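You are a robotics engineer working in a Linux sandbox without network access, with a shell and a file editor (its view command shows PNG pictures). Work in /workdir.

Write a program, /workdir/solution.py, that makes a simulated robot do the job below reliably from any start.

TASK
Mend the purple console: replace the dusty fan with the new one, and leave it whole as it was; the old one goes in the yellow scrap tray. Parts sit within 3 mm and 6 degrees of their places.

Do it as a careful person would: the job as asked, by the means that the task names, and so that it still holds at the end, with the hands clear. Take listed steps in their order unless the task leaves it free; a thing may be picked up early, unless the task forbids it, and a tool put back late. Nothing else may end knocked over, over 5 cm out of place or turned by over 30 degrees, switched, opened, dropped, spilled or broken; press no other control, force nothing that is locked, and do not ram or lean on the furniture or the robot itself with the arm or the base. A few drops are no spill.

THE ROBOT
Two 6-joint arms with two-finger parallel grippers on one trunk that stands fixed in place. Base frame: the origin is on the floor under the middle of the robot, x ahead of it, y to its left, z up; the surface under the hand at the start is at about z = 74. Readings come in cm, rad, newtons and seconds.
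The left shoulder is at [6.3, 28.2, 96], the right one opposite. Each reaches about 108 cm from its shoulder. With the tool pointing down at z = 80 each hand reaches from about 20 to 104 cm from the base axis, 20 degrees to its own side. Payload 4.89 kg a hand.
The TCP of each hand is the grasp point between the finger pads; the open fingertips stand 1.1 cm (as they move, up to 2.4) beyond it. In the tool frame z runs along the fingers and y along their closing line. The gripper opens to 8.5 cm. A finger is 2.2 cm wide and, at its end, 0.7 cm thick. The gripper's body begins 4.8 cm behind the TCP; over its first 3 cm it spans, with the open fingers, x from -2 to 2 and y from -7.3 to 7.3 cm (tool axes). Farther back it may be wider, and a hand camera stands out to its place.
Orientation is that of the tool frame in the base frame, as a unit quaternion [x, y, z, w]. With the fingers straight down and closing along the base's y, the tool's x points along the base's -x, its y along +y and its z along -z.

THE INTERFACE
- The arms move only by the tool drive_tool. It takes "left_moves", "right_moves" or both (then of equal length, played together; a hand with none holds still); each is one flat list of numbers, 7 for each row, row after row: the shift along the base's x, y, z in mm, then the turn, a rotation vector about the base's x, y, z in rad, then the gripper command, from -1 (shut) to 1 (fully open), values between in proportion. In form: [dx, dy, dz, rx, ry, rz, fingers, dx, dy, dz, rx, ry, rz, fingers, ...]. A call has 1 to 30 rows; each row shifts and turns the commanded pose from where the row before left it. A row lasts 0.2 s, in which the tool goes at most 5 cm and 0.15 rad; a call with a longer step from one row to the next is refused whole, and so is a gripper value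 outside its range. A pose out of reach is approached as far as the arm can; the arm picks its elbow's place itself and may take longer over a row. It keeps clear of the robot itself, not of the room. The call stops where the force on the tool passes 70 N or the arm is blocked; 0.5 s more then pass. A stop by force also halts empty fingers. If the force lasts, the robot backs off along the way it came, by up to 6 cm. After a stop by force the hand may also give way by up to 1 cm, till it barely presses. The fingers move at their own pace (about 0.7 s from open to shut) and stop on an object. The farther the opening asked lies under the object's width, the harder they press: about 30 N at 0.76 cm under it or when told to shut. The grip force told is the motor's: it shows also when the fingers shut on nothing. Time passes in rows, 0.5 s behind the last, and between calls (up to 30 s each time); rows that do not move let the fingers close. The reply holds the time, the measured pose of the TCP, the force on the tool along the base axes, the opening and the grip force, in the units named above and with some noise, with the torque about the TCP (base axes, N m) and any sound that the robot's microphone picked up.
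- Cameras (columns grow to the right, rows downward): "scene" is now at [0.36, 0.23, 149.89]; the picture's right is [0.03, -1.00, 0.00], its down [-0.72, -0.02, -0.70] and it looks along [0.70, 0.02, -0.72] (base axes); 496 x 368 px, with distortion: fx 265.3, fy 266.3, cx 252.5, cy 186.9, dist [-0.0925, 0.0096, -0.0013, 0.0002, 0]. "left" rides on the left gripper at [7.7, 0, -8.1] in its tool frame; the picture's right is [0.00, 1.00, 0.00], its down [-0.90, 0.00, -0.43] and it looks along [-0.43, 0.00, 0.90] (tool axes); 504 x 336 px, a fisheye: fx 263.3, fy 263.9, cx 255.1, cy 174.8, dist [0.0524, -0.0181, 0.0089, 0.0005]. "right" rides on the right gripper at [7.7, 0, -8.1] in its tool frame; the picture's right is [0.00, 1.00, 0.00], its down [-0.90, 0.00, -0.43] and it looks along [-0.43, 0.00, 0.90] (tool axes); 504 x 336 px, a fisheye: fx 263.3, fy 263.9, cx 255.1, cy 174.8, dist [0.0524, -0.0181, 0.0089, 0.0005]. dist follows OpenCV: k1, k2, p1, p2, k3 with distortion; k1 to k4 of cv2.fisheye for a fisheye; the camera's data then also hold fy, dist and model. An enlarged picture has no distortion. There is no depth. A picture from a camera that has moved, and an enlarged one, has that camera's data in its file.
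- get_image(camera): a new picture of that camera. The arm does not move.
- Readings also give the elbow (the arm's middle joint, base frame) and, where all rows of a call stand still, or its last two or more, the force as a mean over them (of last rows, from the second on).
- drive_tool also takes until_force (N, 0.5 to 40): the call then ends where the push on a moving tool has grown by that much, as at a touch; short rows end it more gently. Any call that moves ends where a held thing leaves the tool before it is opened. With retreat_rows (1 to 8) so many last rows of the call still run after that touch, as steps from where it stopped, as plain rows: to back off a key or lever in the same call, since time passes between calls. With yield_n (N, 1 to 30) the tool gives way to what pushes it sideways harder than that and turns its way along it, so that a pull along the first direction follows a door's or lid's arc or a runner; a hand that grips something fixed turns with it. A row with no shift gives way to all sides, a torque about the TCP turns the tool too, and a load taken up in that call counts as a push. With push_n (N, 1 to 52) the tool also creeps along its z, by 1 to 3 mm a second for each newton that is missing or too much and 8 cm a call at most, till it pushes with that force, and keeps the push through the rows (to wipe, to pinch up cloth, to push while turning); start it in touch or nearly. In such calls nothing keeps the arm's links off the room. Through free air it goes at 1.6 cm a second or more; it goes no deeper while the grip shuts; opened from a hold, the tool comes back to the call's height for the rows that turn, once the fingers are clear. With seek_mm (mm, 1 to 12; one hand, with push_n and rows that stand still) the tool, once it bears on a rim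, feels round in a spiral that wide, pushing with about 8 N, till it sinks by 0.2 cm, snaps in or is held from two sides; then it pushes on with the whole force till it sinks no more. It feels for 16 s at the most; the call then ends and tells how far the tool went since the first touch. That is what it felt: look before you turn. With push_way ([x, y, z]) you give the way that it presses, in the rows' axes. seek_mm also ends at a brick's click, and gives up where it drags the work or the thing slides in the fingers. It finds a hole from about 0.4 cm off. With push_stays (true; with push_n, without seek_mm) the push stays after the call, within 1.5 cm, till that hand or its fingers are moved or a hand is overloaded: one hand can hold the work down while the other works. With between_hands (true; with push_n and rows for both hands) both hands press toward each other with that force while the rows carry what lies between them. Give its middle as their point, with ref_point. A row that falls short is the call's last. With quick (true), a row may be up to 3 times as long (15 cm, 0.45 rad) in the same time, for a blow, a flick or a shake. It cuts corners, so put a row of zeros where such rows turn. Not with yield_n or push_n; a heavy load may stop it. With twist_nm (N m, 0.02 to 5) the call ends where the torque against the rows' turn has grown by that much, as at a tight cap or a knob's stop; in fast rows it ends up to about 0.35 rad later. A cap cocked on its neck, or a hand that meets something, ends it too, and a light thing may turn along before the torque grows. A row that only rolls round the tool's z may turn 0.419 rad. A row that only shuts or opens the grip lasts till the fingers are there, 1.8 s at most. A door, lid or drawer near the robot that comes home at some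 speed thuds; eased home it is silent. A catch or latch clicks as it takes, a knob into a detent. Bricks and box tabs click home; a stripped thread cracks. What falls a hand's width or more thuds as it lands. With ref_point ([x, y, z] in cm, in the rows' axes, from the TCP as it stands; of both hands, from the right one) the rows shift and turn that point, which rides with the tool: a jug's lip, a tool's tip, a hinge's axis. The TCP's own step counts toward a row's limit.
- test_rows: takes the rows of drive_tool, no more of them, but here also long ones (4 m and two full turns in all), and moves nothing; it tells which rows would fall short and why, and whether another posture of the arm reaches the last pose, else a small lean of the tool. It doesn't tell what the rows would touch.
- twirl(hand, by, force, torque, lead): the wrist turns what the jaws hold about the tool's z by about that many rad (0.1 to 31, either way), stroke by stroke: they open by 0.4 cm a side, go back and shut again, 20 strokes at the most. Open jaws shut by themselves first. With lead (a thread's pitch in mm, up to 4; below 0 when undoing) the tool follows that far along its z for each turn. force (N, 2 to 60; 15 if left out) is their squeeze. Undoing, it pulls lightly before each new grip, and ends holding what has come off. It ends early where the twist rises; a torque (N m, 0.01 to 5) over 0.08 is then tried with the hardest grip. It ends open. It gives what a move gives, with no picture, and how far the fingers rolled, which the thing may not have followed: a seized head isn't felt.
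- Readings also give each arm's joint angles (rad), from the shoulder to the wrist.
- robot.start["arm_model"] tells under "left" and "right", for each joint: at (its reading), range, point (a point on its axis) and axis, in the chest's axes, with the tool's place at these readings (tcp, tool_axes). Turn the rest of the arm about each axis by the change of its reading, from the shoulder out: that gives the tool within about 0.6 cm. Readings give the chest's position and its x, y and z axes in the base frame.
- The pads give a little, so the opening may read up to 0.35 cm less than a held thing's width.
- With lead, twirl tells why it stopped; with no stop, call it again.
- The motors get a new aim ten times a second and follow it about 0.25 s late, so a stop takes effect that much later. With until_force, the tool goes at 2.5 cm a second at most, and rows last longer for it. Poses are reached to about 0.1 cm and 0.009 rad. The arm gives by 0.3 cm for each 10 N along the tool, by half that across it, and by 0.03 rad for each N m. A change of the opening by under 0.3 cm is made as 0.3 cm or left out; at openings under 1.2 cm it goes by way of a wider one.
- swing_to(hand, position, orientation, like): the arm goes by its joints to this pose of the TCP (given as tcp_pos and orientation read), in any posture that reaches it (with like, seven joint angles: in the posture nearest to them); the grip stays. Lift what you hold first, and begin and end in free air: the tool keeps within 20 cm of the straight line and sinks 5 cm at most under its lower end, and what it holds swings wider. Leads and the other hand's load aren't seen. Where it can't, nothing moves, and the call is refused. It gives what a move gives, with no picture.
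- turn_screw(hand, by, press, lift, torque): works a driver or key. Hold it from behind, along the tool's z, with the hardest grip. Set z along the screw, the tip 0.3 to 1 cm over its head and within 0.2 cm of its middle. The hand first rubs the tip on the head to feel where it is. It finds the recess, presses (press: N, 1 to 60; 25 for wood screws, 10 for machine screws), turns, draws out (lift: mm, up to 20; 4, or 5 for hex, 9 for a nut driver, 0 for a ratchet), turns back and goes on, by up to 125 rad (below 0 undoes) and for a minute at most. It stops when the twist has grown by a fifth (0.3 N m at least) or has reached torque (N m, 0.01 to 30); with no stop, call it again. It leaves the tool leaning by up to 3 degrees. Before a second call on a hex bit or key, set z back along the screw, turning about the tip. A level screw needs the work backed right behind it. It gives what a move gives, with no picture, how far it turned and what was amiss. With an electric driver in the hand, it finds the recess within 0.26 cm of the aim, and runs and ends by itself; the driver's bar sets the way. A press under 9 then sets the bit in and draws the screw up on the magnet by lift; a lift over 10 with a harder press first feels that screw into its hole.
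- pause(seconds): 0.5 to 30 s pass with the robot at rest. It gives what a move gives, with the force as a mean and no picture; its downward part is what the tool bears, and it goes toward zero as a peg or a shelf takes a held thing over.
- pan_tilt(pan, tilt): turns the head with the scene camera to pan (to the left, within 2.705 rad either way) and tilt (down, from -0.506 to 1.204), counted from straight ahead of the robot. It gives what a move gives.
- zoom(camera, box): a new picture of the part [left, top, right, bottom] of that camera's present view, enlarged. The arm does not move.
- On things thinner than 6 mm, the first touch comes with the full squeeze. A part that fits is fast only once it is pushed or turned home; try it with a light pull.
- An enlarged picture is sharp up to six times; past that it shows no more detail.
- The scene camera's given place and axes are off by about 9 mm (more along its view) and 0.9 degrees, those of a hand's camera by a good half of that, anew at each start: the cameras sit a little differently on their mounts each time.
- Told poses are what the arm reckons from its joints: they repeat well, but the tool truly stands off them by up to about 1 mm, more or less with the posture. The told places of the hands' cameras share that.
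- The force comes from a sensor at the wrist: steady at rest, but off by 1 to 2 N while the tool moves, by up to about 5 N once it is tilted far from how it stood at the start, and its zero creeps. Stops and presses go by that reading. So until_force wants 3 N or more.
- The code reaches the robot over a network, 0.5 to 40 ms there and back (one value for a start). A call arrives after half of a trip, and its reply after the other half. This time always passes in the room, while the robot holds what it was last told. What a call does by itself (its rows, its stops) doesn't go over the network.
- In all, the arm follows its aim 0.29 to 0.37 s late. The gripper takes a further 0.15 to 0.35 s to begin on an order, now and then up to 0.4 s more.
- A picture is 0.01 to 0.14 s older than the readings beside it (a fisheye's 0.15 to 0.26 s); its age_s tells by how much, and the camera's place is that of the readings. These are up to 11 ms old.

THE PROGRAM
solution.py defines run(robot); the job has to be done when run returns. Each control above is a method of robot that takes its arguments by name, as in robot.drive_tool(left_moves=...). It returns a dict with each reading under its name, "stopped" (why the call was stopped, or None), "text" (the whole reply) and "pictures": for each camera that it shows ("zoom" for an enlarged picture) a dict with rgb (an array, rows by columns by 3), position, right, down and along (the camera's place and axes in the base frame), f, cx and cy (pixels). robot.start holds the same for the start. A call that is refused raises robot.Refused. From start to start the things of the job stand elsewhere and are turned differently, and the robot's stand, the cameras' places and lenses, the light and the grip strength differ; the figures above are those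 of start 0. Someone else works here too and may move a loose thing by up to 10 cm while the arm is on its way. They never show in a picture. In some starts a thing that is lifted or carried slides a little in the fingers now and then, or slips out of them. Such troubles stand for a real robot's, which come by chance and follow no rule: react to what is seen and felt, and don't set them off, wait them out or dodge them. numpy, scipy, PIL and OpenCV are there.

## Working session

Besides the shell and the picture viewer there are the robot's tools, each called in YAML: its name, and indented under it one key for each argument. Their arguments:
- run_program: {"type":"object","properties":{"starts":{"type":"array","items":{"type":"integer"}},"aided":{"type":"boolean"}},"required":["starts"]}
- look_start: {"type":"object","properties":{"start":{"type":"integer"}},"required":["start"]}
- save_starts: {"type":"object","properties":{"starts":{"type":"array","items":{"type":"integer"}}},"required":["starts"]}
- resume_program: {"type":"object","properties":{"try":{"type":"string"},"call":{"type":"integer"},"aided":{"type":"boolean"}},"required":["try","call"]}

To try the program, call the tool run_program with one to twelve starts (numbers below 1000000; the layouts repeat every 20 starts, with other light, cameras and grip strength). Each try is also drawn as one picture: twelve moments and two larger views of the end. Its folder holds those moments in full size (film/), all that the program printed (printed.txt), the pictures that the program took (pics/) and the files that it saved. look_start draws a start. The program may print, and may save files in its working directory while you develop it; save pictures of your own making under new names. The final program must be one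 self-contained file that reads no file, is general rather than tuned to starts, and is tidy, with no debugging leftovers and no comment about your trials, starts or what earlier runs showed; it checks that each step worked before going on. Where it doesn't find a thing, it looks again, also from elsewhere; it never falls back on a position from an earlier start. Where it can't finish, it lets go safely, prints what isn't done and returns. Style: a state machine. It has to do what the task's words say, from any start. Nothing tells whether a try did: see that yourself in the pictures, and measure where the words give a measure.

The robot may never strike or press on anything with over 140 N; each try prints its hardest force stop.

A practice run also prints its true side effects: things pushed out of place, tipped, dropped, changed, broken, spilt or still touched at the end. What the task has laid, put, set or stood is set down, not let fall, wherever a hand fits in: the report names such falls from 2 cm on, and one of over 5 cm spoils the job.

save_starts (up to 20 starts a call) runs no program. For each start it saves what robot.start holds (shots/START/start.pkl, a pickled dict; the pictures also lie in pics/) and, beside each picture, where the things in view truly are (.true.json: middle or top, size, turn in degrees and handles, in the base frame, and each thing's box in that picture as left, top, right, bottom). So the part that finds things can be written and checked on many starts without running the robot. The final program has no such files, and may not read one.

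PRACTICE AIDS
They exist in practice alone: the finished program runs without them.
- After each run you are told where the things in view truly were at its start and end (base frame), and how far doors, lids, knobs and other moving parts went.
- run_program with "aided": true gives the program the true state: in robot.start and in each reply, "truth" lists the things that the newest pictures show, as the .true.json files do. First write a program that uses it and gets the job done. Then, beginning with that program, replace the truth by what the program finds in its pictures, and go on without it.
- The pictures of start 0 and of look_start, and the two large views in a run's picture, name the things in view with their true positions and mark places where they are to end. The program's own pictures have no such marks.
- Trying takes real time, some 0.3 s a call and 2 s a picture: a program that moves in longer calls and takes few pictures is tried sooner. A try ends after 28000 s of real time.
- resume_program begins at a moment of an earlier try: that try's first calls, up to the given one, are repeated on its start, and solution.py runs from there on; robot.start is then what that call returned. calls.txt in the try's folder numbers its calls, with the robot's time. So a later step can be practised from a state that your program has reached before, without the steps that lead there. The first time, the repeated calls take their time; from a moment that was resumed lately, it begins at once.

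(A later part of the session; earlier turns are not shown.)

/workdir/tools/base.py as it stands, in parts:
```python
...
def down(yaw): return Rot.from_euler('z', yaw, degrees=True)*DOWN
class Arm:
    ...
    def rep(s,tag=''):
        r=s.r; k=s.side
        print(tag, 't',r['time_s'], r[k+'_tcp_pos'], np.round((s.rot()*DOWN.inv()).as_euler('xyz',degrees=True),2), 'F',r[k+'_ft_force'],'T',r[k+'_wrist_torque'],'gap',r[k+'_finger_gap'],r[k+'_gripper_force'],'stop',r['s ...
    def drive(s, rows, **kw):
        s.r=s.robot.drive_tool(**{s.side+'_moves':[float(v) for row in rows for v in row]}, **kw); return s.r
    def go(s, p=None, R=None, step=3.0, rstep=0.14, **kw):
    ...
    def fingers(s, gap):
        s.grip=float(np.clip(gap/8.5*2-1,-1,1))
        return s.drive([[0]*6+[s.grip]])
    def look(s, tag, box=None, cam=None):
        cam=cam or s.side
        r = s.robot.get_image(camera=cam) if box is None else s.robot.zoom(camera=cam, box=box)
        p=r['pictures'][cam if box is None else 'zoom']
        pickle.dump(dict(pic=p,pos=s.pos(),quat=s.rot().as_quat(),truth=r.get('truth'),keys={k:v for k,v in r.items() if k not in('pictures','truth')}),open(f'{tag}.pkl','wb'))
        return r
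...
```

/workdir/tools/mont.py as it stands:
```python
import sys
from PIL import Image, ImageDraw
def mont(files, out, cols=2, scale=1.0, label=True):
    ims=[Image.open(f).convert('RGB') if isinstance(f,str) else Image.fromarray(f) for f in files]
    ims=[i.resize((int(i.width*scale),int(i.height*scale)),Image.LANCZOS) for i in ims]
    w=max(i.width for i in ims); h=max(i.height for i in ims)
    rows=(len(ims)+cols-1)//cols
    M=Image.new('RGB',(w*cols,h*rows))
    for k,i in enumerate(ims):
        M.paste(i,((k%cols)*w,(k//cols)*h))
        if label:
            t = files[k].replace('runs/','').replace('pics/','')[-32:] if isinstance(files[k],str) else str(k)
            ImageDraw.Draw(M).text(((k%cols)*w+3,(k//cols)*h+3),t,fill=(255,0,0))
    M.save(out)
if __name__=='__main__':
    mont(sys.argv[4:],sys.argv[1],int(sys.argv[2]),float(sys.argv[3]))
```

View /workdir/view/a.png

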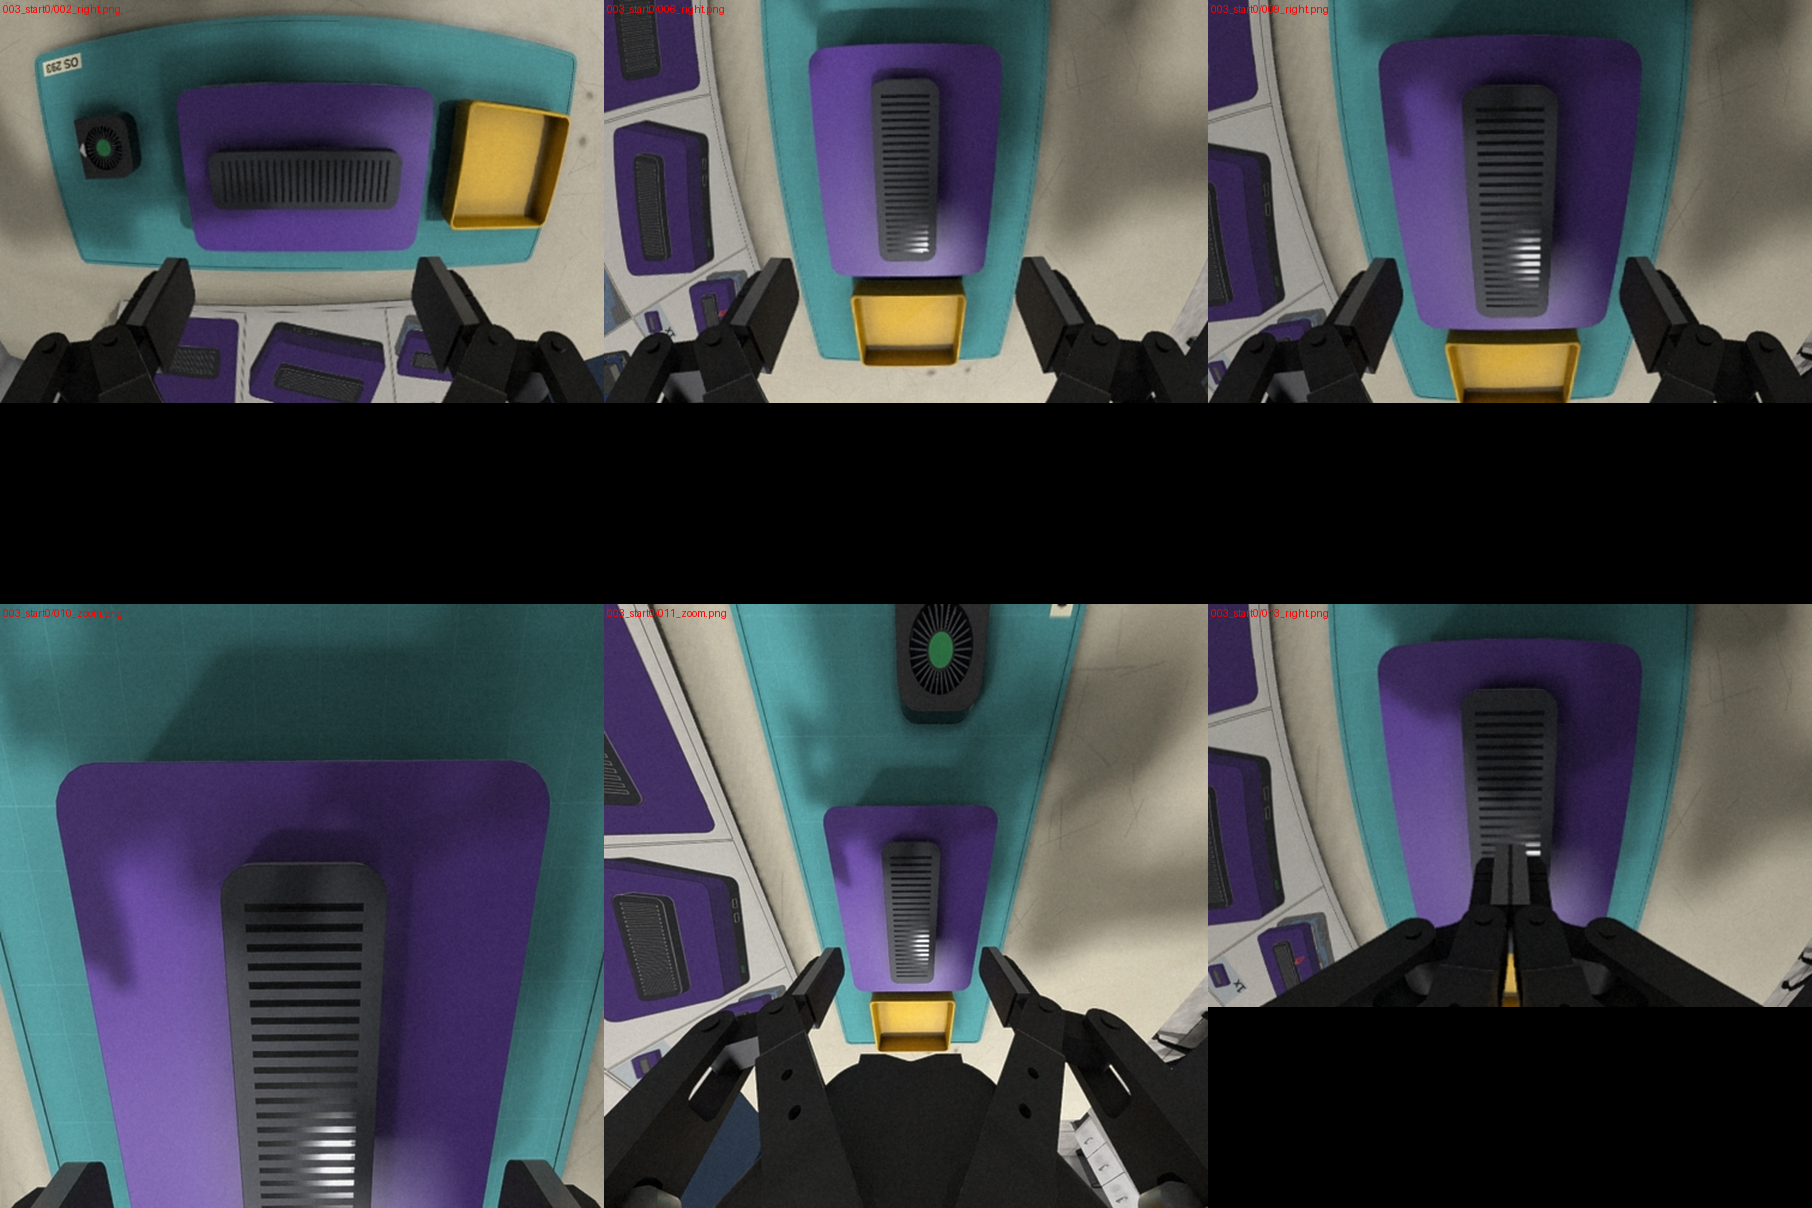

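```bash
cd /workdir; cat tools/base.py > solution.py; cat >> solution.py <<'EOF'
def tr(r):
    for t in r.get('truth',[]):
        if t['name'] not in ('scrap','work tray','yellow scrap tray','console leaflet'): print('   ',t)
def run(robot):
    A=Arm(robot,'right')
    A.go([69.5,3,86],down(90)); A.fingers(6)
    A.go([69.5,3,81.75],down(90),step=1); A.rep('down')
    A.fingers(0); A.rep('grip')
    A.go([69.5,3,84],down(90),step=0.3,until_force=15); A.rep('lift')
    tr(A.look('h0'))
    A.go([69.5,3,90],down(90),step=1); A.rep('lift')
    A.go([46,3,90],down(90),step=2); A.rep('over')
    tr(A.look('h1'))
    A.go([46,3,81],down(90),step=2); A.rep('over')
    A.go([46,3,78],down(90),step=0.2,until_force=4); A.rep('set')
    A.fingers(6); A.rep('open')
    A.go([46,3,90],down(90),step=2); 
    tr(A.look('h2'))
    A.fingers(8.5)
    A.go([69.5,3,90],down(90),step=3); 
    tr(A.look('p0'))
    A.go([69.5,3,90],down(0),step=3); 
    tr(A.look('p1'))
    tr(A.look('p1z',[130,40,380,230]))
    A.go([73,3,86],down(0),step=3); 
    tr(A.look('p2z',[100,20,410,250]))
    A.look('s0',[220,165,285,215],cam='scene')
EOF
```

```text
(no output)
```

run_program:
  starts: [0]
  aided: true

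```text
start 0: the program ran to its end; ended at 30 s after 23 calls; force stops 0; side effects: co case was pushed out of place; picture: runs/004_start0/film.png
truly, at the start (base frame, cm): new fan middle [67.5, -14.5, 75.6], turned -90.0 degrees; console cover middle [69.5, 3.0, 78.5], turned -90.0 degrees; scrap top [69.5, 21.2, 75.1], turned -90.0 degrees; yellow scrap tray middle [69.5, 21.2, 76.0], turned -90.0 degrees; console case middle [69.5, 3.0, 76.6], turned -90.0 degrees; work tray middle [69.5, 3.0, 74.3], turned -90.0 degrees
truly, at the end (base frame, cm): new fan middle [67.5, -14.5, 75.6], turned -90.0 degrees; console cover middle [46.0, 3.1, 77.8], turned -90.0 degrees; scrap top [69.5, 21.2, 75.1], turned -90.0 degrees; work tray middle [69.5, 3.0, 74.3], turned -90.0 degrees; yellow scrap tray middle [69.5, 21.2, 76.0], turned -90.0 degrees; console leaflet middle [95.4, 1.8, 87.3], turned -88.0 degrees; console case middle [46.0, 3.1, 75.9], turned -90.0 degrees
] T [0.05, 0.14, 0.03] gap 4.2 29.7 stop None [] []
set t 18.9 [46.0, 3.05, 81.08] [ 0.   -0.16 89.68] F [0.0, 0.1, -8.8] T [0.06, 0.0, 0.02] gap 4.2 29.1 stop stopped in row 3 (right hand): the force on the tool changed by as much as was asked; the commanded pose now lies on the row's line, as far along as the tool got [] []
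open t 20.2 [46.01, 3.06, 81.09] [ 0.   -0.16 89.68] F [0.1, 0.1, 0.2] T [-0.02, 0.02, 0.01] gap 6.05 0.0 stop None [] []
    {'name': 'new fan', 'centre': [67.5, -14.5, 75.6], 'size': [5.6, 5.6, 1.8], 'yaw': -90.0, 'tilt': 0, 'foot_top_z': [74.7, 76.5]}
    {'name': 'console cover', 'centre': [46.0, 3.1, 77.8], 'size': [17.6, 12.6, 3.9], 'yaw': -90.0, 'tilt': 0, 'foot_top_z': [75.8, 79.7]}
    {'name': 'console case', 'centre': [46.0, 3.1, 75.9], 'size': [17.6, 12.6, 3.9], 'yaw': -90.0, 'tilt': 0, 'foot_top_z': [74.0, 77.9]}
    {'name': 'new fan', 'centre': [67.5, -14.5, 75.6], 'size': [5.6, 5.6, 1.8], 'yaw': -90.0, 'tilt': 0, 'foot_top_z': [74.7, 76.5]}
    {'name': 'console cover', 'centre': [46.0, 3.1, 77.8], 'size': [17.6, 12.6, 3.9], 'yaw': -90.0, 'tilt': 0, 'foot_top_z': [75.8, 79.7]}
    {'name': 'console case', 'centre': [46.0, 3.1, 75.9], 'size': [17.6, 12.6, 3.9], 'yaw': -90.0, 'tilt': 0, 'foot_top_z': [74.0, 77.9]}
    {'name': 'new fan', 'centre': [67.5, -14.5, 75.6], 'size': [5.6, 5.6, 1.8], 'yaw': -90.0, 'tilt': 0, 'foot_top_z': [74.7, 76.5]}
    {'name': 'console cover', 'centre': [46.0, 3.1, 77.8], 'size': [17.6, 12.6, 3.9], 'yaw': -90.0, 'tilt': 0, 'foot_top_z': [75.8, 79.7]}
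    {'name': 'console case', 'centre': [46.0, 3.1, 75.9], 'size': [17.6, 12.6, 3.9], 'yaw': -90.0, 'tilt': 0, 'foot_top_z': [74.0, 77.9]}
    {'name': 'new fan', 'centre': [67.5, -14.5, 75.6], 'size': [5.6, 5.6, 1.8], 'yaw': -90.0, 'tilt': 0, 'foot_top_z': [74.7, 76.5]}
    {'name': 'console cover', 'centre': [46.0, 3.1, 77.8], 'size': [17.6, 12.6, 3.9], 'yaw': -90.0, 'tilt': 0, 'foot_top_z': [75.8, 79.7]}
    {'name': 'console case', 'centre': [46.0, 3.1, 75.9], 'size': [17.6, 12.6, 3.9], 'yaw': -90.0, 'tilt': 0, 'foot_top_z': [74.0, 77.9]}
    {'name': 'new fan', 'centre': [67.5, -14.5, 75.6], 'size': [5.6, 5.6, 1.8], 'yaw': -90.0, 'tilt': 0, 'foot_top_z': [74.7, 76.5]}
    {'name': 'console cover', 'centre': [46.0, 3.1, 77.8], 'size': [17.6, 12.6, 3.9], 'yaw': -90.0, 'tilt': 0, 'foot_top_z': [75.8, 79.7]}
    {'name': 'console case', 'centre': [46.0, 3.1, 75.9], 'size': [17.6, 12.6, 3.9], 'yaw': -90.0, 'tilt': 0, 'foot_top_z': [74.0, 77.9]}
```

```bash
cd /workdir; grep -v "^    " runs/004_start0/printed.txt; cat runs/004_start0/calls.txt | cut -c1-150
```

```text
down t 6.3 [69.58, 2.98, 81.75] [8.000e-02 8.000e-02 8.968e+01] F [-0.1, 0.3, 0.1] T [-0.05, 0.0, 0.01] gap 6.0 0.1 stop None [] []
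grip t 8.5 [69.53, 2.98, 81.76] [ 0.16  0.   89.68] F [-0.4, -0.8, 0.9] T [-0.04, 0.1, -0.03] gap 4.2 29.9 stop None [] []
lift t 10.8 [69.56, 2.96, 83.99] [ 0.16 -0.16 90.16] F [0.2, 0.2, -9.0] T [0.03, 0.04, -0.01] gap 4.2 29.6 stop None [] []
lift t 13.0 [69.54, 2.99, 90.07] [-0.32  0.16 90.16] F [0.1, -0.2, -8.9] T [0.1, 0.03, -0.01] gap 4.2 29.0 stop None [] []
over t 16.1 [45.99, 3.02, 89.95] [ 0.32  0.32 90.08] F [0.1, 0.0, -9.0] T [0.06, 0.04, 0.01] gap 4.2 29.0 stop None [] []
over t 17.8 [46.02, 3.09, 81.07] [ 0.16  0.   89.68] F [-0.3, -0.5, -6.1] T [0.05, 0.14, 0.03] gap 4.2 29.7 stop None [] []
set t 18.9 [46.0, 3.05, 81.08] [ 0.   -0.16 89.68] F [0.0, 0.1, -8.8] T [0.06, 0.0, 0.02] gap 4.2 29.1 stop stopped in row 3 (right hand): the force on the tool changed by as much as was asked; the commanded pose now lies on the row's line, as far along as the tool got [] []
open t 20.2 [46.01, 3.06, 81.09] [ 0.   -0.16 89.68] F [0.1, 0.1, 0.2] T [-0.02, 0.02, 0.01] gap 6.05 0.0 stop None [] []
1 3.1 s drive_tool
2 4.6 s drive_tool
3 6.3 s drive_tool
4 8.5 s drive_tool
5 10.8 s drive_tool
6 10.8 s get_image
7 13.0 s drive_tool
8 16.1 s drive_tool
9 16.1 s get_image
10 17.8 s drive_tool
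11 18.9 s drive_tool
12 20.2 s drive_tool
13 21.9 s drive_tool
14 21.9 s get_image
15 23.4 s drive_tool
16 25.8 s drive_tool
17 25.8 s get_image
18 28.9 s drive_tool
19 28.9 s get_image
20 29.0 s zoom
21 30.1 s drive_tool
22 30.1 s zoom
23 30.2 s zoom
```

```bash
cd /workdir; cat tools/base.py > solution.py; cat >> solution.py <<'EOF'
def run(robot):
    A=Arm(robot,'right'); B=Arm(robot,'left')
    A.look('s0',[222,168,282,214],cam='scene')
    # front
    A.go([60,3,92],down(0)); 
    R=Rot.from_euler('y',-30,degrees=True)*down(0)
    A.go([60,3,82],R); A.rep()
    A.look('f0'); A.look('f1',[80,100,424,336])
    A.go([60,3,92],down(0)); 
    A.go([69.5,-8,92],down(90)); 
    R=Rot.from_euler('x',30,degrees=True)*down(90)
    A.go([69.5,-8,83],R); A.rep()
    A.look('f2'); A.look('f3',[120,100,384,336])
    A.go([69.5,-8,92],down(90)); 
    A.go([72,3,92],down(170)); 
    R=Rot.from_euler('y',15,degrees=True)*down(170)
    A.go([74,3,86],R); A.rep()
    A.look('f4'); A.look('f5',[80,20,424,336])
    A.go([72,3,92],down(170)); 
    A.go([69.5,3,92],down(0)); 
    A.go([69.5,12,92],down(-90)); 
    R=Rot.from_euler('x',-30,degrees=True)*down(-90)
    A.go([69.5,13,85],R); A.rep()
    A.look('f6'); A.look('f7',[120,100,384,336])
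EOF
```

```text
(no output)
```

run_program:
  starts: [0]
  aided: true

```text
start 0: the program ran to its end; ended at 27 s after 21 calls; force stops 0; side effects: none; picture: runs/005_start0/film.png
truly, at the start (base frame, cm): new fan middle [67.5, -14.5, 75.6], turned -90.0 degrees; console cover middle [69.5, 3.0, 78.5], turned -90.0 degrees; scrap top [69.5, 21.2, 75.1], turned -90.0 degrees; yellow scrap tray middle [69.5, 21.2, 76.0], turned -90.0 degrees; console case middle [69.5, 3.0, 76.6], turned -90.0 degrees; work tray middle [69.5, 3.0, 74.3], turned -90.0 degrees
truly, at the end (base frame, cm): new fan middle [67.5, -14.5, 75.6], turned -90.0 degrees; console cover middle [69.5, 3.0, 78.5], turned -90.0 degrees; scrap top [69.5, 21.2, 75.1], turned -90.0 degrees; yellow scrap tray middle [69.5, 21.2, 76.0], turned -90.0 degrees; console case middle [69.5, 3.0, 76.6], turned -90.0 degrees; work tray middle [69.5, 3.0, 74.3], turned -90.0 degrees; console leaflet middle [95.4, 1.8, 87.3], turned -88.0 degrees
 t 4.0 [60.06, 2.99, 82.0] [  0.26 -29.91  -0.07] F [0.8, -0.6, 1.0] T [0.12, 0.19, 0.05] gap 8.53 0.1 stop None [] []
 t 10.3 [69.45, -8.01, 82.98] [ -0.25 -29.82  90.32] F [1.4, -0.2, 1.2] T [-0.06, 0.14, 0.11] gap 8.53 0.0 stop None [] []
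 t 15.9 [74.02, 3.02, 86.0] [  2.61 -14.53 169.6 ] F [-0.3, 0.4, 0.6] T [-0.1, -0.07, 0.03] gap 8.53 0.1 stop None [] []
 t 27.1 [69.49, 12.8, 85.85] [  0.2  -25.89 -89.8 ] F [-0.8, -0.4, -0.1] T [0.05, -0.06, 0.05] gap 8.53 0.1 stop None [] []
```

```bash
cd /workdir; python3 tools/mont.py view/a.png 3 1.2 runs/005_start0/pics/*zoom.png runs/004_start0/pics/006*.png
```

```text
Traceback (most recent call last):
  File "/workdir/tools/mont.py", line 16, in <module>
    mont(sys.argv[4:],sys.argv[1],int(sys.argv[2]),float(sys.argv[3]))
    ~~~~^^^^^^^^^^^^^^^^^^^^^^^^^^^^^^^^^^^^^^^^^^^^^^^^^^^^^^^^^^^^^^
  File "/workdir/tools/mont.py", line 4, in mont
    ims=[Image.open(f).convert('RGB') if isinstance(f,str) else Image.fromarray(f) for f in files]
         ~~~~~~~~~~^^^
FileNotFoundError: [Errno 2] No such file or directory: 'runs/004_start0/pics/006*.png'
```

View /workdir/view/a.png

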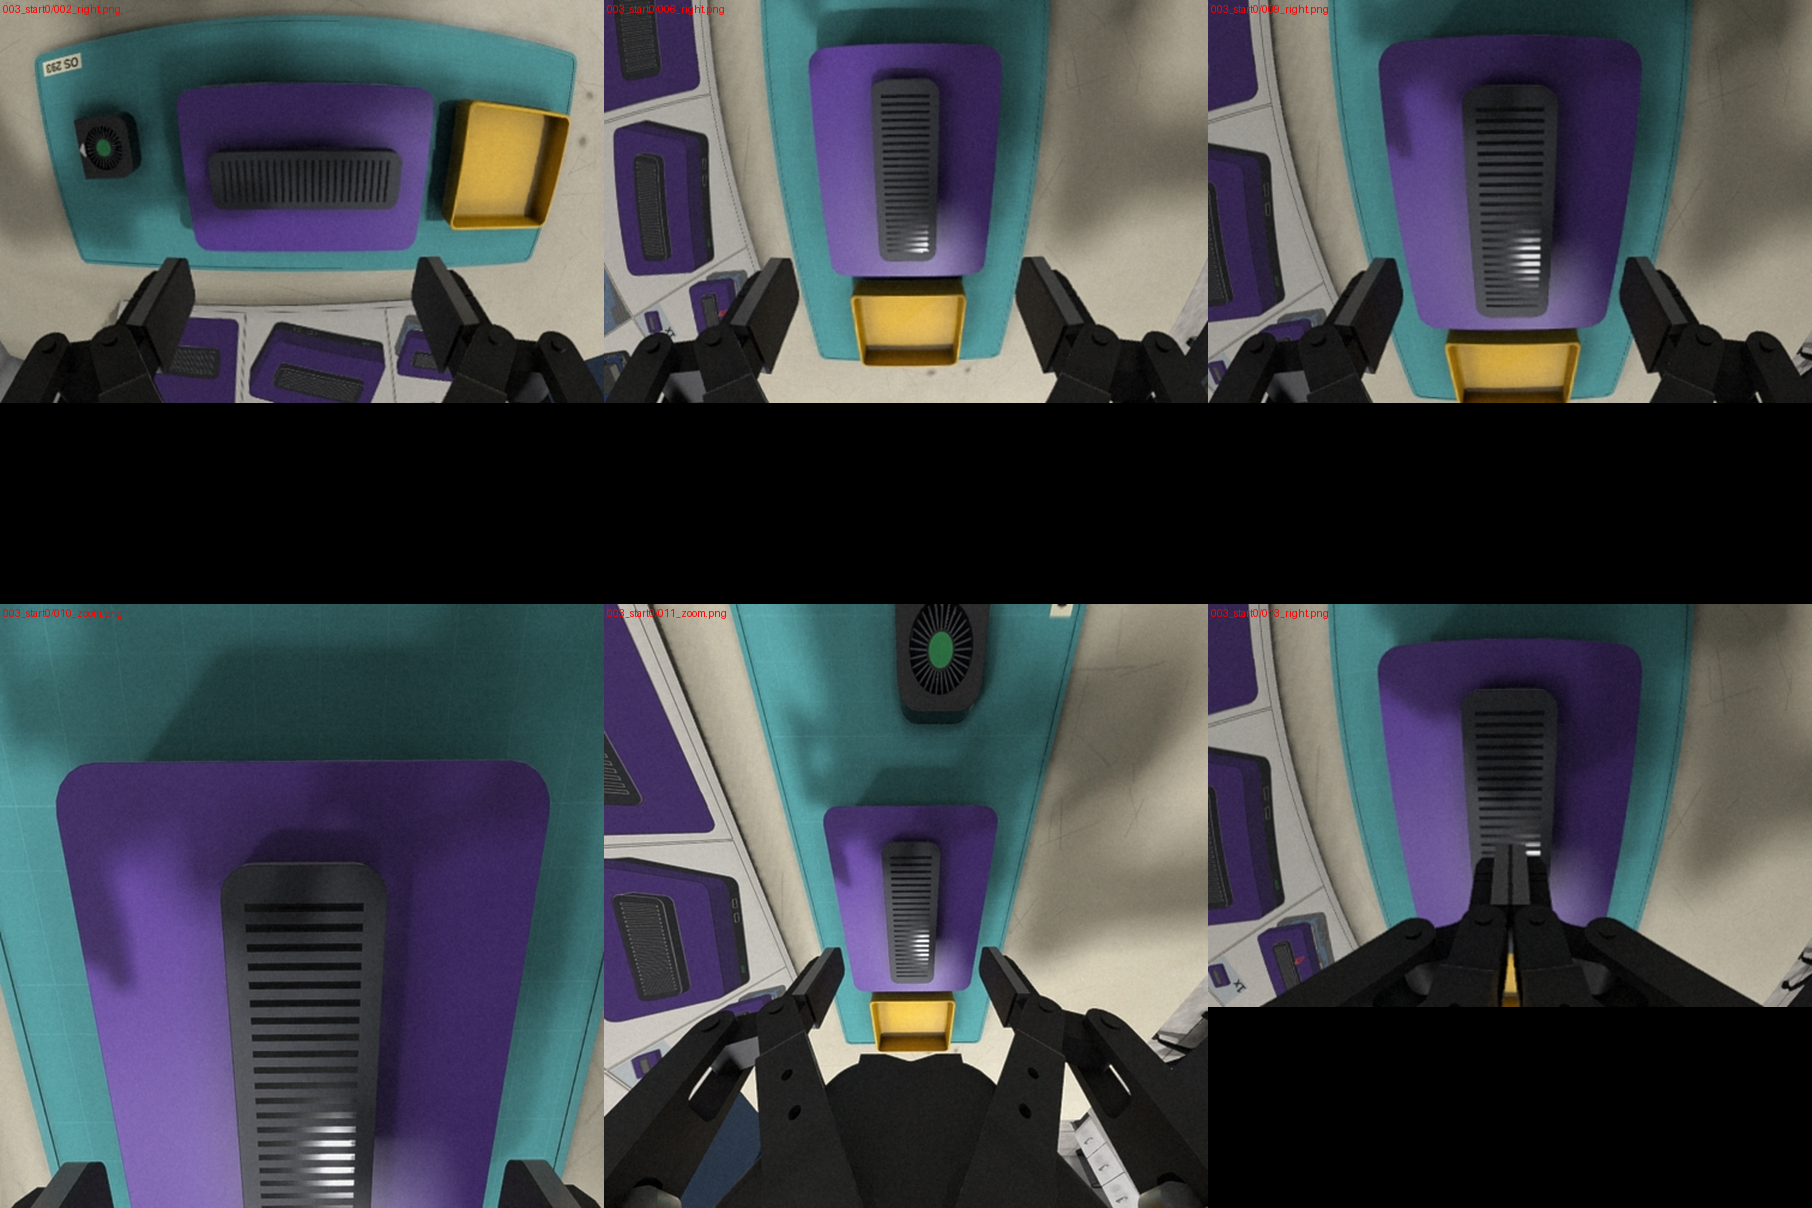

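```bash
cd /workdir; ls runs/004_start0/pics runs/005_start0/pics | grep png; python3 tools/mont.py view/a.png 3 1.0 runs/005_start0/pics/*zoom.png
```

```text
000_left.png
000_right.png
000_scene.png
007_right.png
011_right.png
017_right.png
021_right.png
023_right.png
024_zoom.png
026_zoom.png
027_zoom.png
000_left.png
000_right.png
000_scene.png
001_zoom.png
004_right.png
005_zoom.png
010_right.png
011_zoom.png
016_right.png
017_zoom.png
024_right.png
025_zoom.png
```

View /workdir/view/a.png

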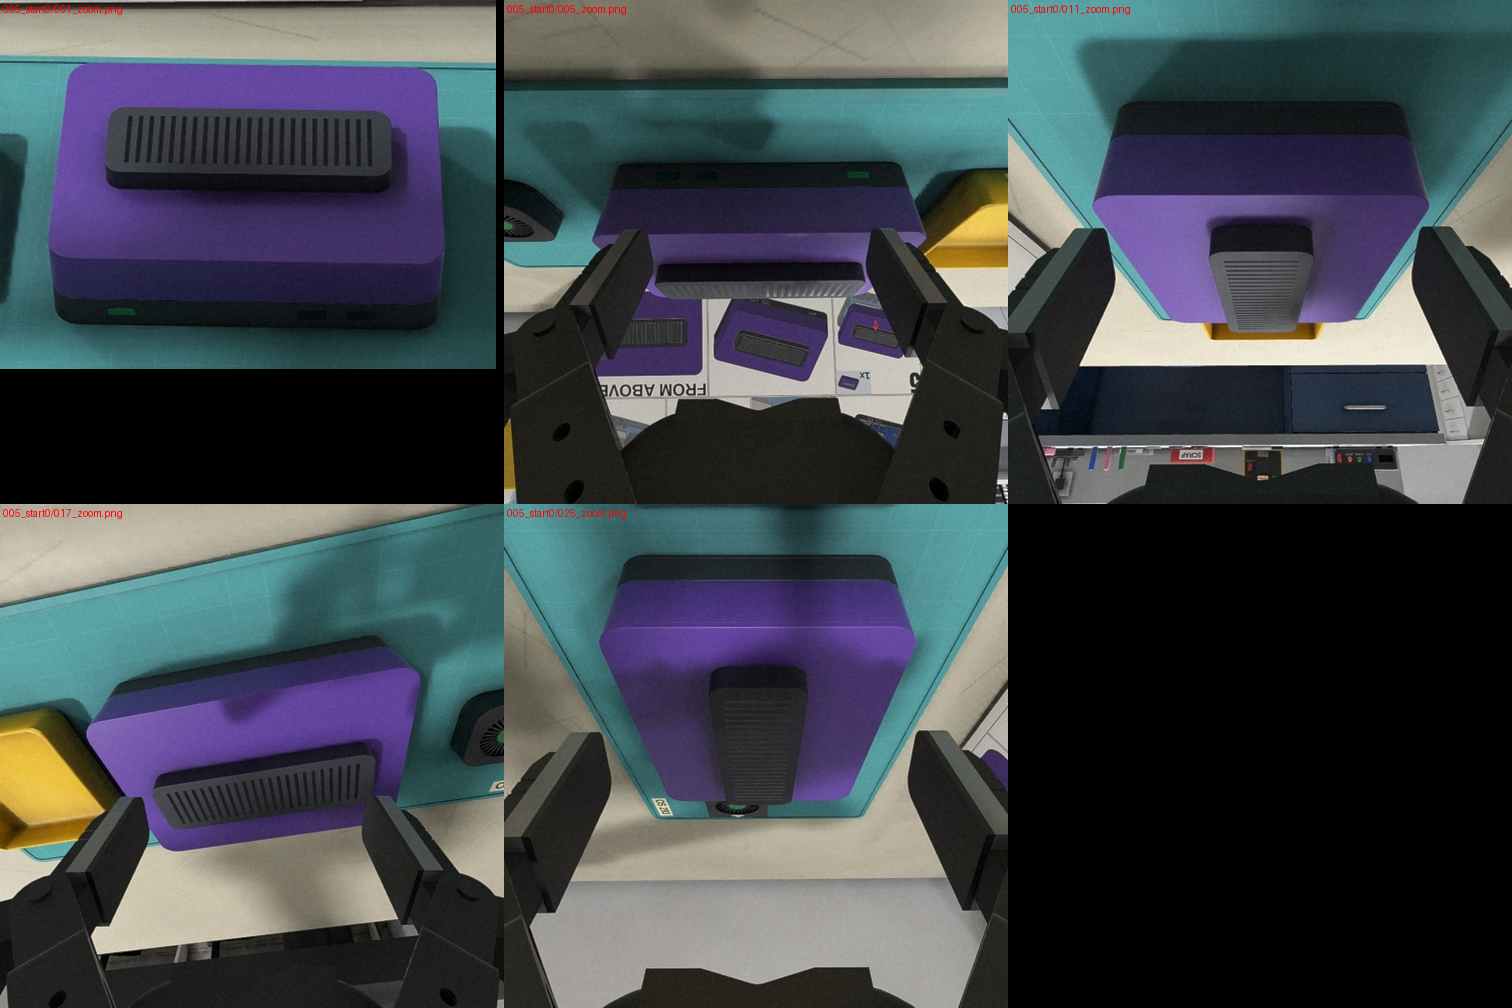

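```bash
cd /workdir; cat tools/base.py > solution.py; cat >> solution.py <<'EOF'
def tr(r):
    for t in r.get('truth',[]):
        if t['name'] not in ('scrap','work tray','yellow scrap tray','console leaflet','new fan'): print('   ',t['name'],t['centre'],t['yaw'],t['tilt'],t['foot_top_z'])
def run(robot):
    A=Arm(robot,'right',-1)
    for i in range(8):
        A.drive([[0,0,0.7,0,0,0,-1],[0]*6+[-1],[0]*6+[-1]]); A.rep('up')
    tr(A.look('a',cam='scene'))
    A.r=robot.pause(seconds=5); A.rep('wait')
    A.go([69.5,3,81.75]); A.rep('back')
    A.drive([[0,0,15,0,0,0,-1]]); A.rep('fast')
    tr(A.look('a',cam='scene'))
    print([l for l in A.r['text'].split('\n')][-3:])
EOF
```

```text
(no output)
```

resume_program:
  try: "runs/004_start0"
  call: 4
  aided: true

```text
start 0: the program ran to its end; ended at 27 s after 13 calls; force stops 0; side effects: co cover is still touched; picture: runs/006_start0/film.png
truly, at the start (base frame, cm): new fan middle [67.5, -14.5, 75.6], turned -90.0 degrees; console cover middle [69.5, 3.0, 78.5], turned -90.0 degrees; scrap top [69.5, 21.2, 75.1], turned -90.0 degrees; yellow scrap tray middle [69.5, 21.2, 76.0], turned -90.0 degrees; console case middle [69.5, 3.0, 76.6], turned -90.0 degrees; work tray middle [69.5, 3.0, 74.3], turned -90.0 degrees
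truly, at the end (base frame, cm): new fan middle [67.5, -14.5, 75.6], turned -90.0 degrees; console cover middle [69.5, 3.0, 80.2], turned -90.0 degrees; scrap top [69.5, 21.2, 75.1], turned -90.0 degrees; console case middle [69.5, 3.0, 78.4], turned -90.0 degrees; work tray middle [69.5, 3.0, 74.3], turned -90.0 degrees; yellow scrap tray middle [69.5, 21.2, 76.0], turned -90.0 degrees; console leaflet middle [95.4, 1.8, 87.3], turned -88.0 degrees
up t 10.7 [69.54, 2.98, 81.76] [8.000e-02 8.000e-02 8.968e+01] F [0.7, -0.7, -1.3] T [0.18, 0.13, 0.07] gap 4.2 29.8 stop None [] []
up t 12.0 [69.55, 2.97, 81.78] [ 0.16  0.   89.68] F [0.0, -0.3, -4.3] T [0.0, -0.01, -0.01] gap 4.2 29.7 stop None [] []
up t 13.3 [69.55, 2.98, 81.78] [ 0.16  0.   89.68] F [0.2, -0.2, -5.0] T [0.06, 0.03, 0.01] gap 4.2 29.5 stop None [] []
up t 14.6 [69.55, 2.97, 81.9] [ 2.400e-01 -8.000e-02  8.968e+01] F [0.0, 0.0, -5.1] T [0.07, 0.0, 0.01] gap 4.2 29.6 stop None [] []
up t 15.9 [69.55, 2.97, 81.89] [ 2.400e-01 -8.000e-02  8.968e+01] F [0.1, -0.1, -5.2] T [0.08, 0.01, 0.01] gap 4.2 29.5 stop None [] []
up t 17.3 [69.56, 2.98, 82.01] [ 2.400e-01 -8.000e-02  8.968e+01] F [0.4, 0.1, -9.0] T [0.05, 0.06, 0.0] gap 4.2 29.9 stop None [] []
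up t 18.6 [69.57, 2.97, 82.13] [ 2.400e-01 -8.000e-02  8.968e+01] F [0.2, -0.2, -9.0] T [0.09, 0.04, 0.01] gap 4.2 29.4 stop None [] []
up t 19.9 [69.57, 2.97, 82.12] [ 2.400e-01 -8.000e-02  8.968e+01] F [0.2, 0.1, -9.0] T [0.05, 0.04, 0.0] gap 4.2 29.4 stop None [] []
    console cover [69.5, 3.0, 78.8] -90.0 0 [76.8, 80.8]
    console case [69.5, 3.0, 77.0] -90.0 0 [75.0, 79.0]
wait t 25.5 [69.57, 2.97, 82.13] [ 2.400e-01 -8.000e-02  8.968e+01] F [0.4, 0.1, -9.0] T [0.05, 0.07, 0.01] gap 4.2 29.2 stop None [] []
back t 26.4 [69.49, 2.98, 81.8] [ 0.16  0.   89.68] F [0.5, 0.4, -8.4] T [0.0, 0.03, 0.02] gap 4.2 29.6 stop None [] []
fast t 27.3 [69.49, 2.99, 83.54] [ 2.400e-01 -8.000e-02  8.968e+01] F [0.1, 0.0, -8.8] T [0.06, 0.02, -0.02] gap 4.2 29.3 stop None [] []
    console cover [69.5, 3.0, 80.2] -90.0 0 [78.3, 82.2]
    console case [69.5, 3.0, 78.4] -90.0 0 [76.4, 80.4]
['chest position: [0.0, 0.01, 96.0]', 'chest axes: [[1.0, 0.0, -0.0001], [0.0, 1.0, 0.0], [0.0001, 0.0, 1.0]]', 'head pan, tilt: [0.026, 0.798]']
```

```bash
cd /workdir; grep "^    " runs/004_start0/printed.txt | head -6; cat tools/base.py > solution.py; cat >> solution.py <<'EOF'
def tr(r):
    for t in r.get('truth',[]):
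        if t['name'] not in ('scrap','work tray','yellow scrap tray','console leaflet','new fan'): print('   ',t['name'],t['centre'],t['yaw'],t['tilt'],t['foot_top_z'])
def run(robot):
    A=Arm(robot,'right',-1); B=Arm(robot,'left',1)
    B.go([56,24,95],down(-45))
    R=Rot.from_euler('z',-45,degrees=True)*Rot.from_euler('y',-50,degrees=True)*down(0)
    B.go([56,20,82],R); B.rep('B')
    tr(B.look('a'))
    B.look('b',[180,100,330,250])
    A.r=B.r
    for i in range(20):
        A.drive([[0,0,0.35,0,0,0,-1],[0]*6+[-1],[0]*6+[-1]]); A.rep('up'); tr(A.r)
    B.r=A.r
    B.look('c',[180,100,330,250])
    A.go([69.5,3,92]); A.rep('high')
    B.r=A.r
    tr(B.look('d'))
    B.look('e',[150,180,350,336])
EOF
```

```text
    {'name': 'new fan', 'centre': [67.5, -14.5, 75.6], 'size': [5.6, 5.6, 1.8], 'yaw': -90.0, 'tilt': 0, 'foot_top_z': [74.7, 76.5]}
    {'name': 'console cover', 'centre': [69.5, 3.0, 80.7], 'size': [17.6, 12.6, 3.9], 'yaw': -90.0, 'tilt': 0, 'foot_top_z': [78.7, 82.7]}
    {'name': 'console case', 'centre': [69.5, 3.0, 78.9], 'size': [17.6, 12.6, 3.9], 'yaw': -90.0, 'tilt': 0, 'foot_top_z': [76.9, 80.9]}
    {'name': 'new fan', 'centre': [67.5, -14.5, 75.6], 'size': [5.6, 5.6, 1.8], 'yaw': -90.0, 'tilt': 0, 'foot_top_z': [74.7, 76.5]}
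    {'name': 'console cover', 'centre': [45.9, 3.0, 86.7], 'size': [17.6, 12.6, 3.9], 'yaw': -90.0, 'tilt': 0, 'foot_top_z': [84.6, 88.7]}
    {'name': 'console case', 'centre': [45.9, 3.0, 84.8], 'size': [17.6, 12.6, 3.9], 'yaw': -90.0, 'tilt': 0, 'foot_top_z': [82.8, 86.9]}
```

resume_program:
  try: "runs/004_start0"
  call: 4
  aided: true

```text
start 0: the program ran to its end; ended at 41 s after 28 calls; force stops 0; side effects: co case was pushed out of place; co cover is still touched; picture: runs/007_start0/film.png
truly, at the start (base frame, cm): new fan middle [67.5, -14.5, 75.6], turned -90.0 degrees; console cover middle [69.5, 3.0, 78.5], turned -90.0 degrees; scrap top [69.5, 21.2, 75.1], turned -90.0 degrees; yellow scrap tray middle [69.5, 21.2, 76.0], turned -90.0 degrees; console case middle [69.5, 3.0, 76.6], turned -90.0 degrees; work tray middle [69.5, 3.0, 74.3], turned -90.0 degrees
truly, at the end (base frame, cm): new fan middle [67.5, -14.5, 75.6], turned -90.0 degrees; console cover middle [69.4, 3.0, 89.0], turned -90.0 degrees; scrap top [69.5, 21.2, 75.1], turned -90.0 degrees; console case middle [69.4, 3.0, 87.1], turned -90.0 degrees; yellow scrap tray middle [69.5, 21.2, 76.0], turned -90.0 degrees; work tray middle [69.5, 3.0, 74.3], turned -90.0 degrees; console leaflet middle [95.4, 1.8, 87.3], turned -88.0 degrees
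0, 0.4, -8.6] T [0.0, 0.01, 0.0] gap 4.2 29.7 stop None [] []
    console cover [69.6, 3.0, 78.7] -90.0 0 [76.7, 80.6]
    console case [69.6, 3.0, 76.9] -90.0 0 [74.9, 78.8]
up t 29.3 [69.6, 3.0, 81.98] [ 0.16 -0.16 89.68] F [0.0, 0.6, -8.7] T [-0.03, 0.01, -0.01] gap 4.2 29.7 stop None [] []
    console cover [69.6, 3.0, 78.7] -90.0 0 [76.7, 80.6]
    console case [69.6, 3.0, 76.8] -90.0 0 [74.9, 78.8]
up t 30.6 [69.6, 3.0, 81.98] [ 0.16 -0.16 89.68] F [0.2, 0.4, -8.8] T [0.0, 0.03, 0.0] gap 4.2 29.5 stop None [] []
    console cover [69.6, 3.0, 78.7] -90.0 0 [76.7, 80.6]
    console case [69.6, 3.0, 76.8] -90.0 0 [74.9, 78.8]
up t 31.9 [69.6, 3.0, 81.98] [ 0.16 -0.16 89.68] F [0.0, 0.2, -8.5] T [0.04, 0.0, -0.01] gap 4.2 29.0 stop None [] []
    console cover [69.6, 3.0, 78.7] -90.0 0 [76.7, 80.6]
    console case [69.6, 3.0, 76.8] -90.0 0 [74.9, 78.8]
up t 33.2 [69.61, 3.0, 82.1] [ 0.16 -0.16 89.68] F [0.1, 0.4, -8.7] T [0.0, 0.01, -0.01] gap 4.2 29.6 stop None [] []
    console cover [69.6, 3.0, 78.8] -90.0 0 [76.8, 80.8]
    console case [69.6, 3.0, 77.0] -90.0 0 [75.0, 78.9]
up t 34.5 [69.61, 3.0, 82.1] [ 0.16 -0.16 89.68] F [0.1, 0.2, -8.7] T [0.04, 0.01, -0.01] gap 4.2 30.0 stop None [] []
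    console cover [69.6, 3.0, 78.8] -90.0 0 [76.8, 80.8]
    console case [69.6, 3.0, 77.0] -90.0 0 [75.0, 78.9]
up t 35.9 [69.61, 3.0, 82.1] [ 0.16 -0.16 89.68] F [0.2, 0.1, -8.5] T [0.05, 0.03, -0.01] gap 4.2 29.7 stop None [] []
    console cover [69.6, 3.0, 78.8] -90.0 0 [76.8, 80.8]
    console case [69.6, 3.0, 77.0] -90.0 0 [75.0, 78.9]
up t 37.2 [69.63, 2.98, 82.19] [ 0.16 -0.16 89.68] F [0.0, 0.2, -8.9] T [0.03, 0.01, -0.01] gap 4.2 29.0 stop None [] []
    console cover [69.6, 3.0, 78.9] -90.0 0 [76.9, 80.9]
    console case [69.6, 3.0, 77.1] -90.0 0 [75.1, 79.1]
up t 38.5 [69.63, 2.98, 82.19] [ 0.16 -0.16 89.68] F [0.0, 0.4, -8.9] T [0.01, 0.0, -0.01] gap 4.2 29.5 stop None [] []
    console cover [69.6, 3.0, 78.9] -90.0 0 [76.9, 80.9]
    console case [69.6, 3.0, 77.1] -90.0 0 [75.1, 79.1]
up t 39.8 [69.63, 2.98, 82.19] [ 0.16 -0.16 89.68] F [0.1, -0.1, -9.0] T [0.08, 0.02, -0.01] gap 4.2 29.7 stop None [] []
    console cover [69.6, 3.0, 78.9] -90.0 0 [76.9, 80.9]
    console case [69.6, 3.0, 77.1] -90.0 0 [75.1, 79.1]
high t 41.3 [69.42, 3.01, 92.25] [ 0.16 -0.16 89.68] F [-0.1, 0.3, -9.3] T [0.0, 0.0, -0.02] gap 4.2 29.4 stop None [] []
    console cover [69.4, 3.0, 88.9] -90.0 0 [87.0, 90.9]
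    console case [69.4, 3.0, 87.1] -90.0 0 [85.2, 89.1]
```

```bash
cd /workdir; grep -A0 "^up" runs/007_start0/printed.txt | head -24 | grep up | cut -c1-110; python3 tools/mont.py view/a.png 3 1.0 $(ls runs/007_start0/pics/*.png | grep -v /000)
```

```text
up t 14.0 [69.59, 2.97, 81.76] [2.40e-01 8.00e-02 8.96e+01] F [2.1, -1.0, 0.1] T [-0.16, 0.12, 0.05] gap 4.2 2
up t 16.2 [69.58, 2.97, 81.76] [2.400e-01 8.000e-02 8.968e+01] F [-1.1, 0.4, 0.1] T [-0.33, -0.13, 0.03] gap 4
up t 17.6 [69.58, 2.98, 81.76] [2.40e-01 8.00e-02 8.96e+01] F [0.9, -0.1, -2.4] T [0.11, 0.11, -0.01] gap 4.2 
up t 18.9 [69.58, 2.98, 81.76] [2.40e-01 8.00e-02 8.96e+01] F [0.7, -0.3, -2.2] T [-0.06, -0.01, -0.03] gap 4.
up t 20.2 [69.59, 2.98, 81.78] [ 0.16  0.   89.6 ] F [0.0, -0.2, -4.2] T [0.01, 0.07, -0.01] gap 4.2 29.5 stop
up t 21.5 [69.59, 2.98, 81.78] [ 0.16  0.   89.68] F [-0.1, -0.1, -4.2] T [0.04, 0.0, 0.0] gap 4.2 29.5 stop N
up t 22.8 [69.59, 2.98, 81.78] [ 0.16  0.   89.68] F [-0.2, 0.2, -4.3] T [0.01, -0.01, 0.0] gap 4.2 29.5 stop 
up t 24.1 [69.61, 2.99, 81.85] [ 0.16 -0.16 89.68] F [0.0, 0.2, -4.5] T [0.03, 0.0, 0.01] gap 4.2 29.4 stop No
up t 25.4 [69.61, 2.99, 81.85] [ 0.16 -0.16 89.68] F [0.1, 0.2, -4.8] T [0.02, 0.02, 0.0] gap 4.2 29.5 stop No
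up t 26.7 [69.61, 2.99, 81.85] [ 0.16 -0.16 89.68] F [-0.1, 0.2, -4.5] T [0.03, -0.01, 0.01] gap 4.2 29.4 stop
up t 28.0 [69.6, 3.0, 81.98] [ 0.16 -0.16 89.68] F [0.0, 0.4, -8.6] T [0.0, 0.01, 0.0] gap 4.2 29.7 stop None 
up t 29.3 [69.6, 3.0, 81.98] [ 0.16 -0.16 89.68] F [0.0, 0.6, -8.7] T [-0.03, 0.01, -0.01] gap 4.2 29.7 stop N
```

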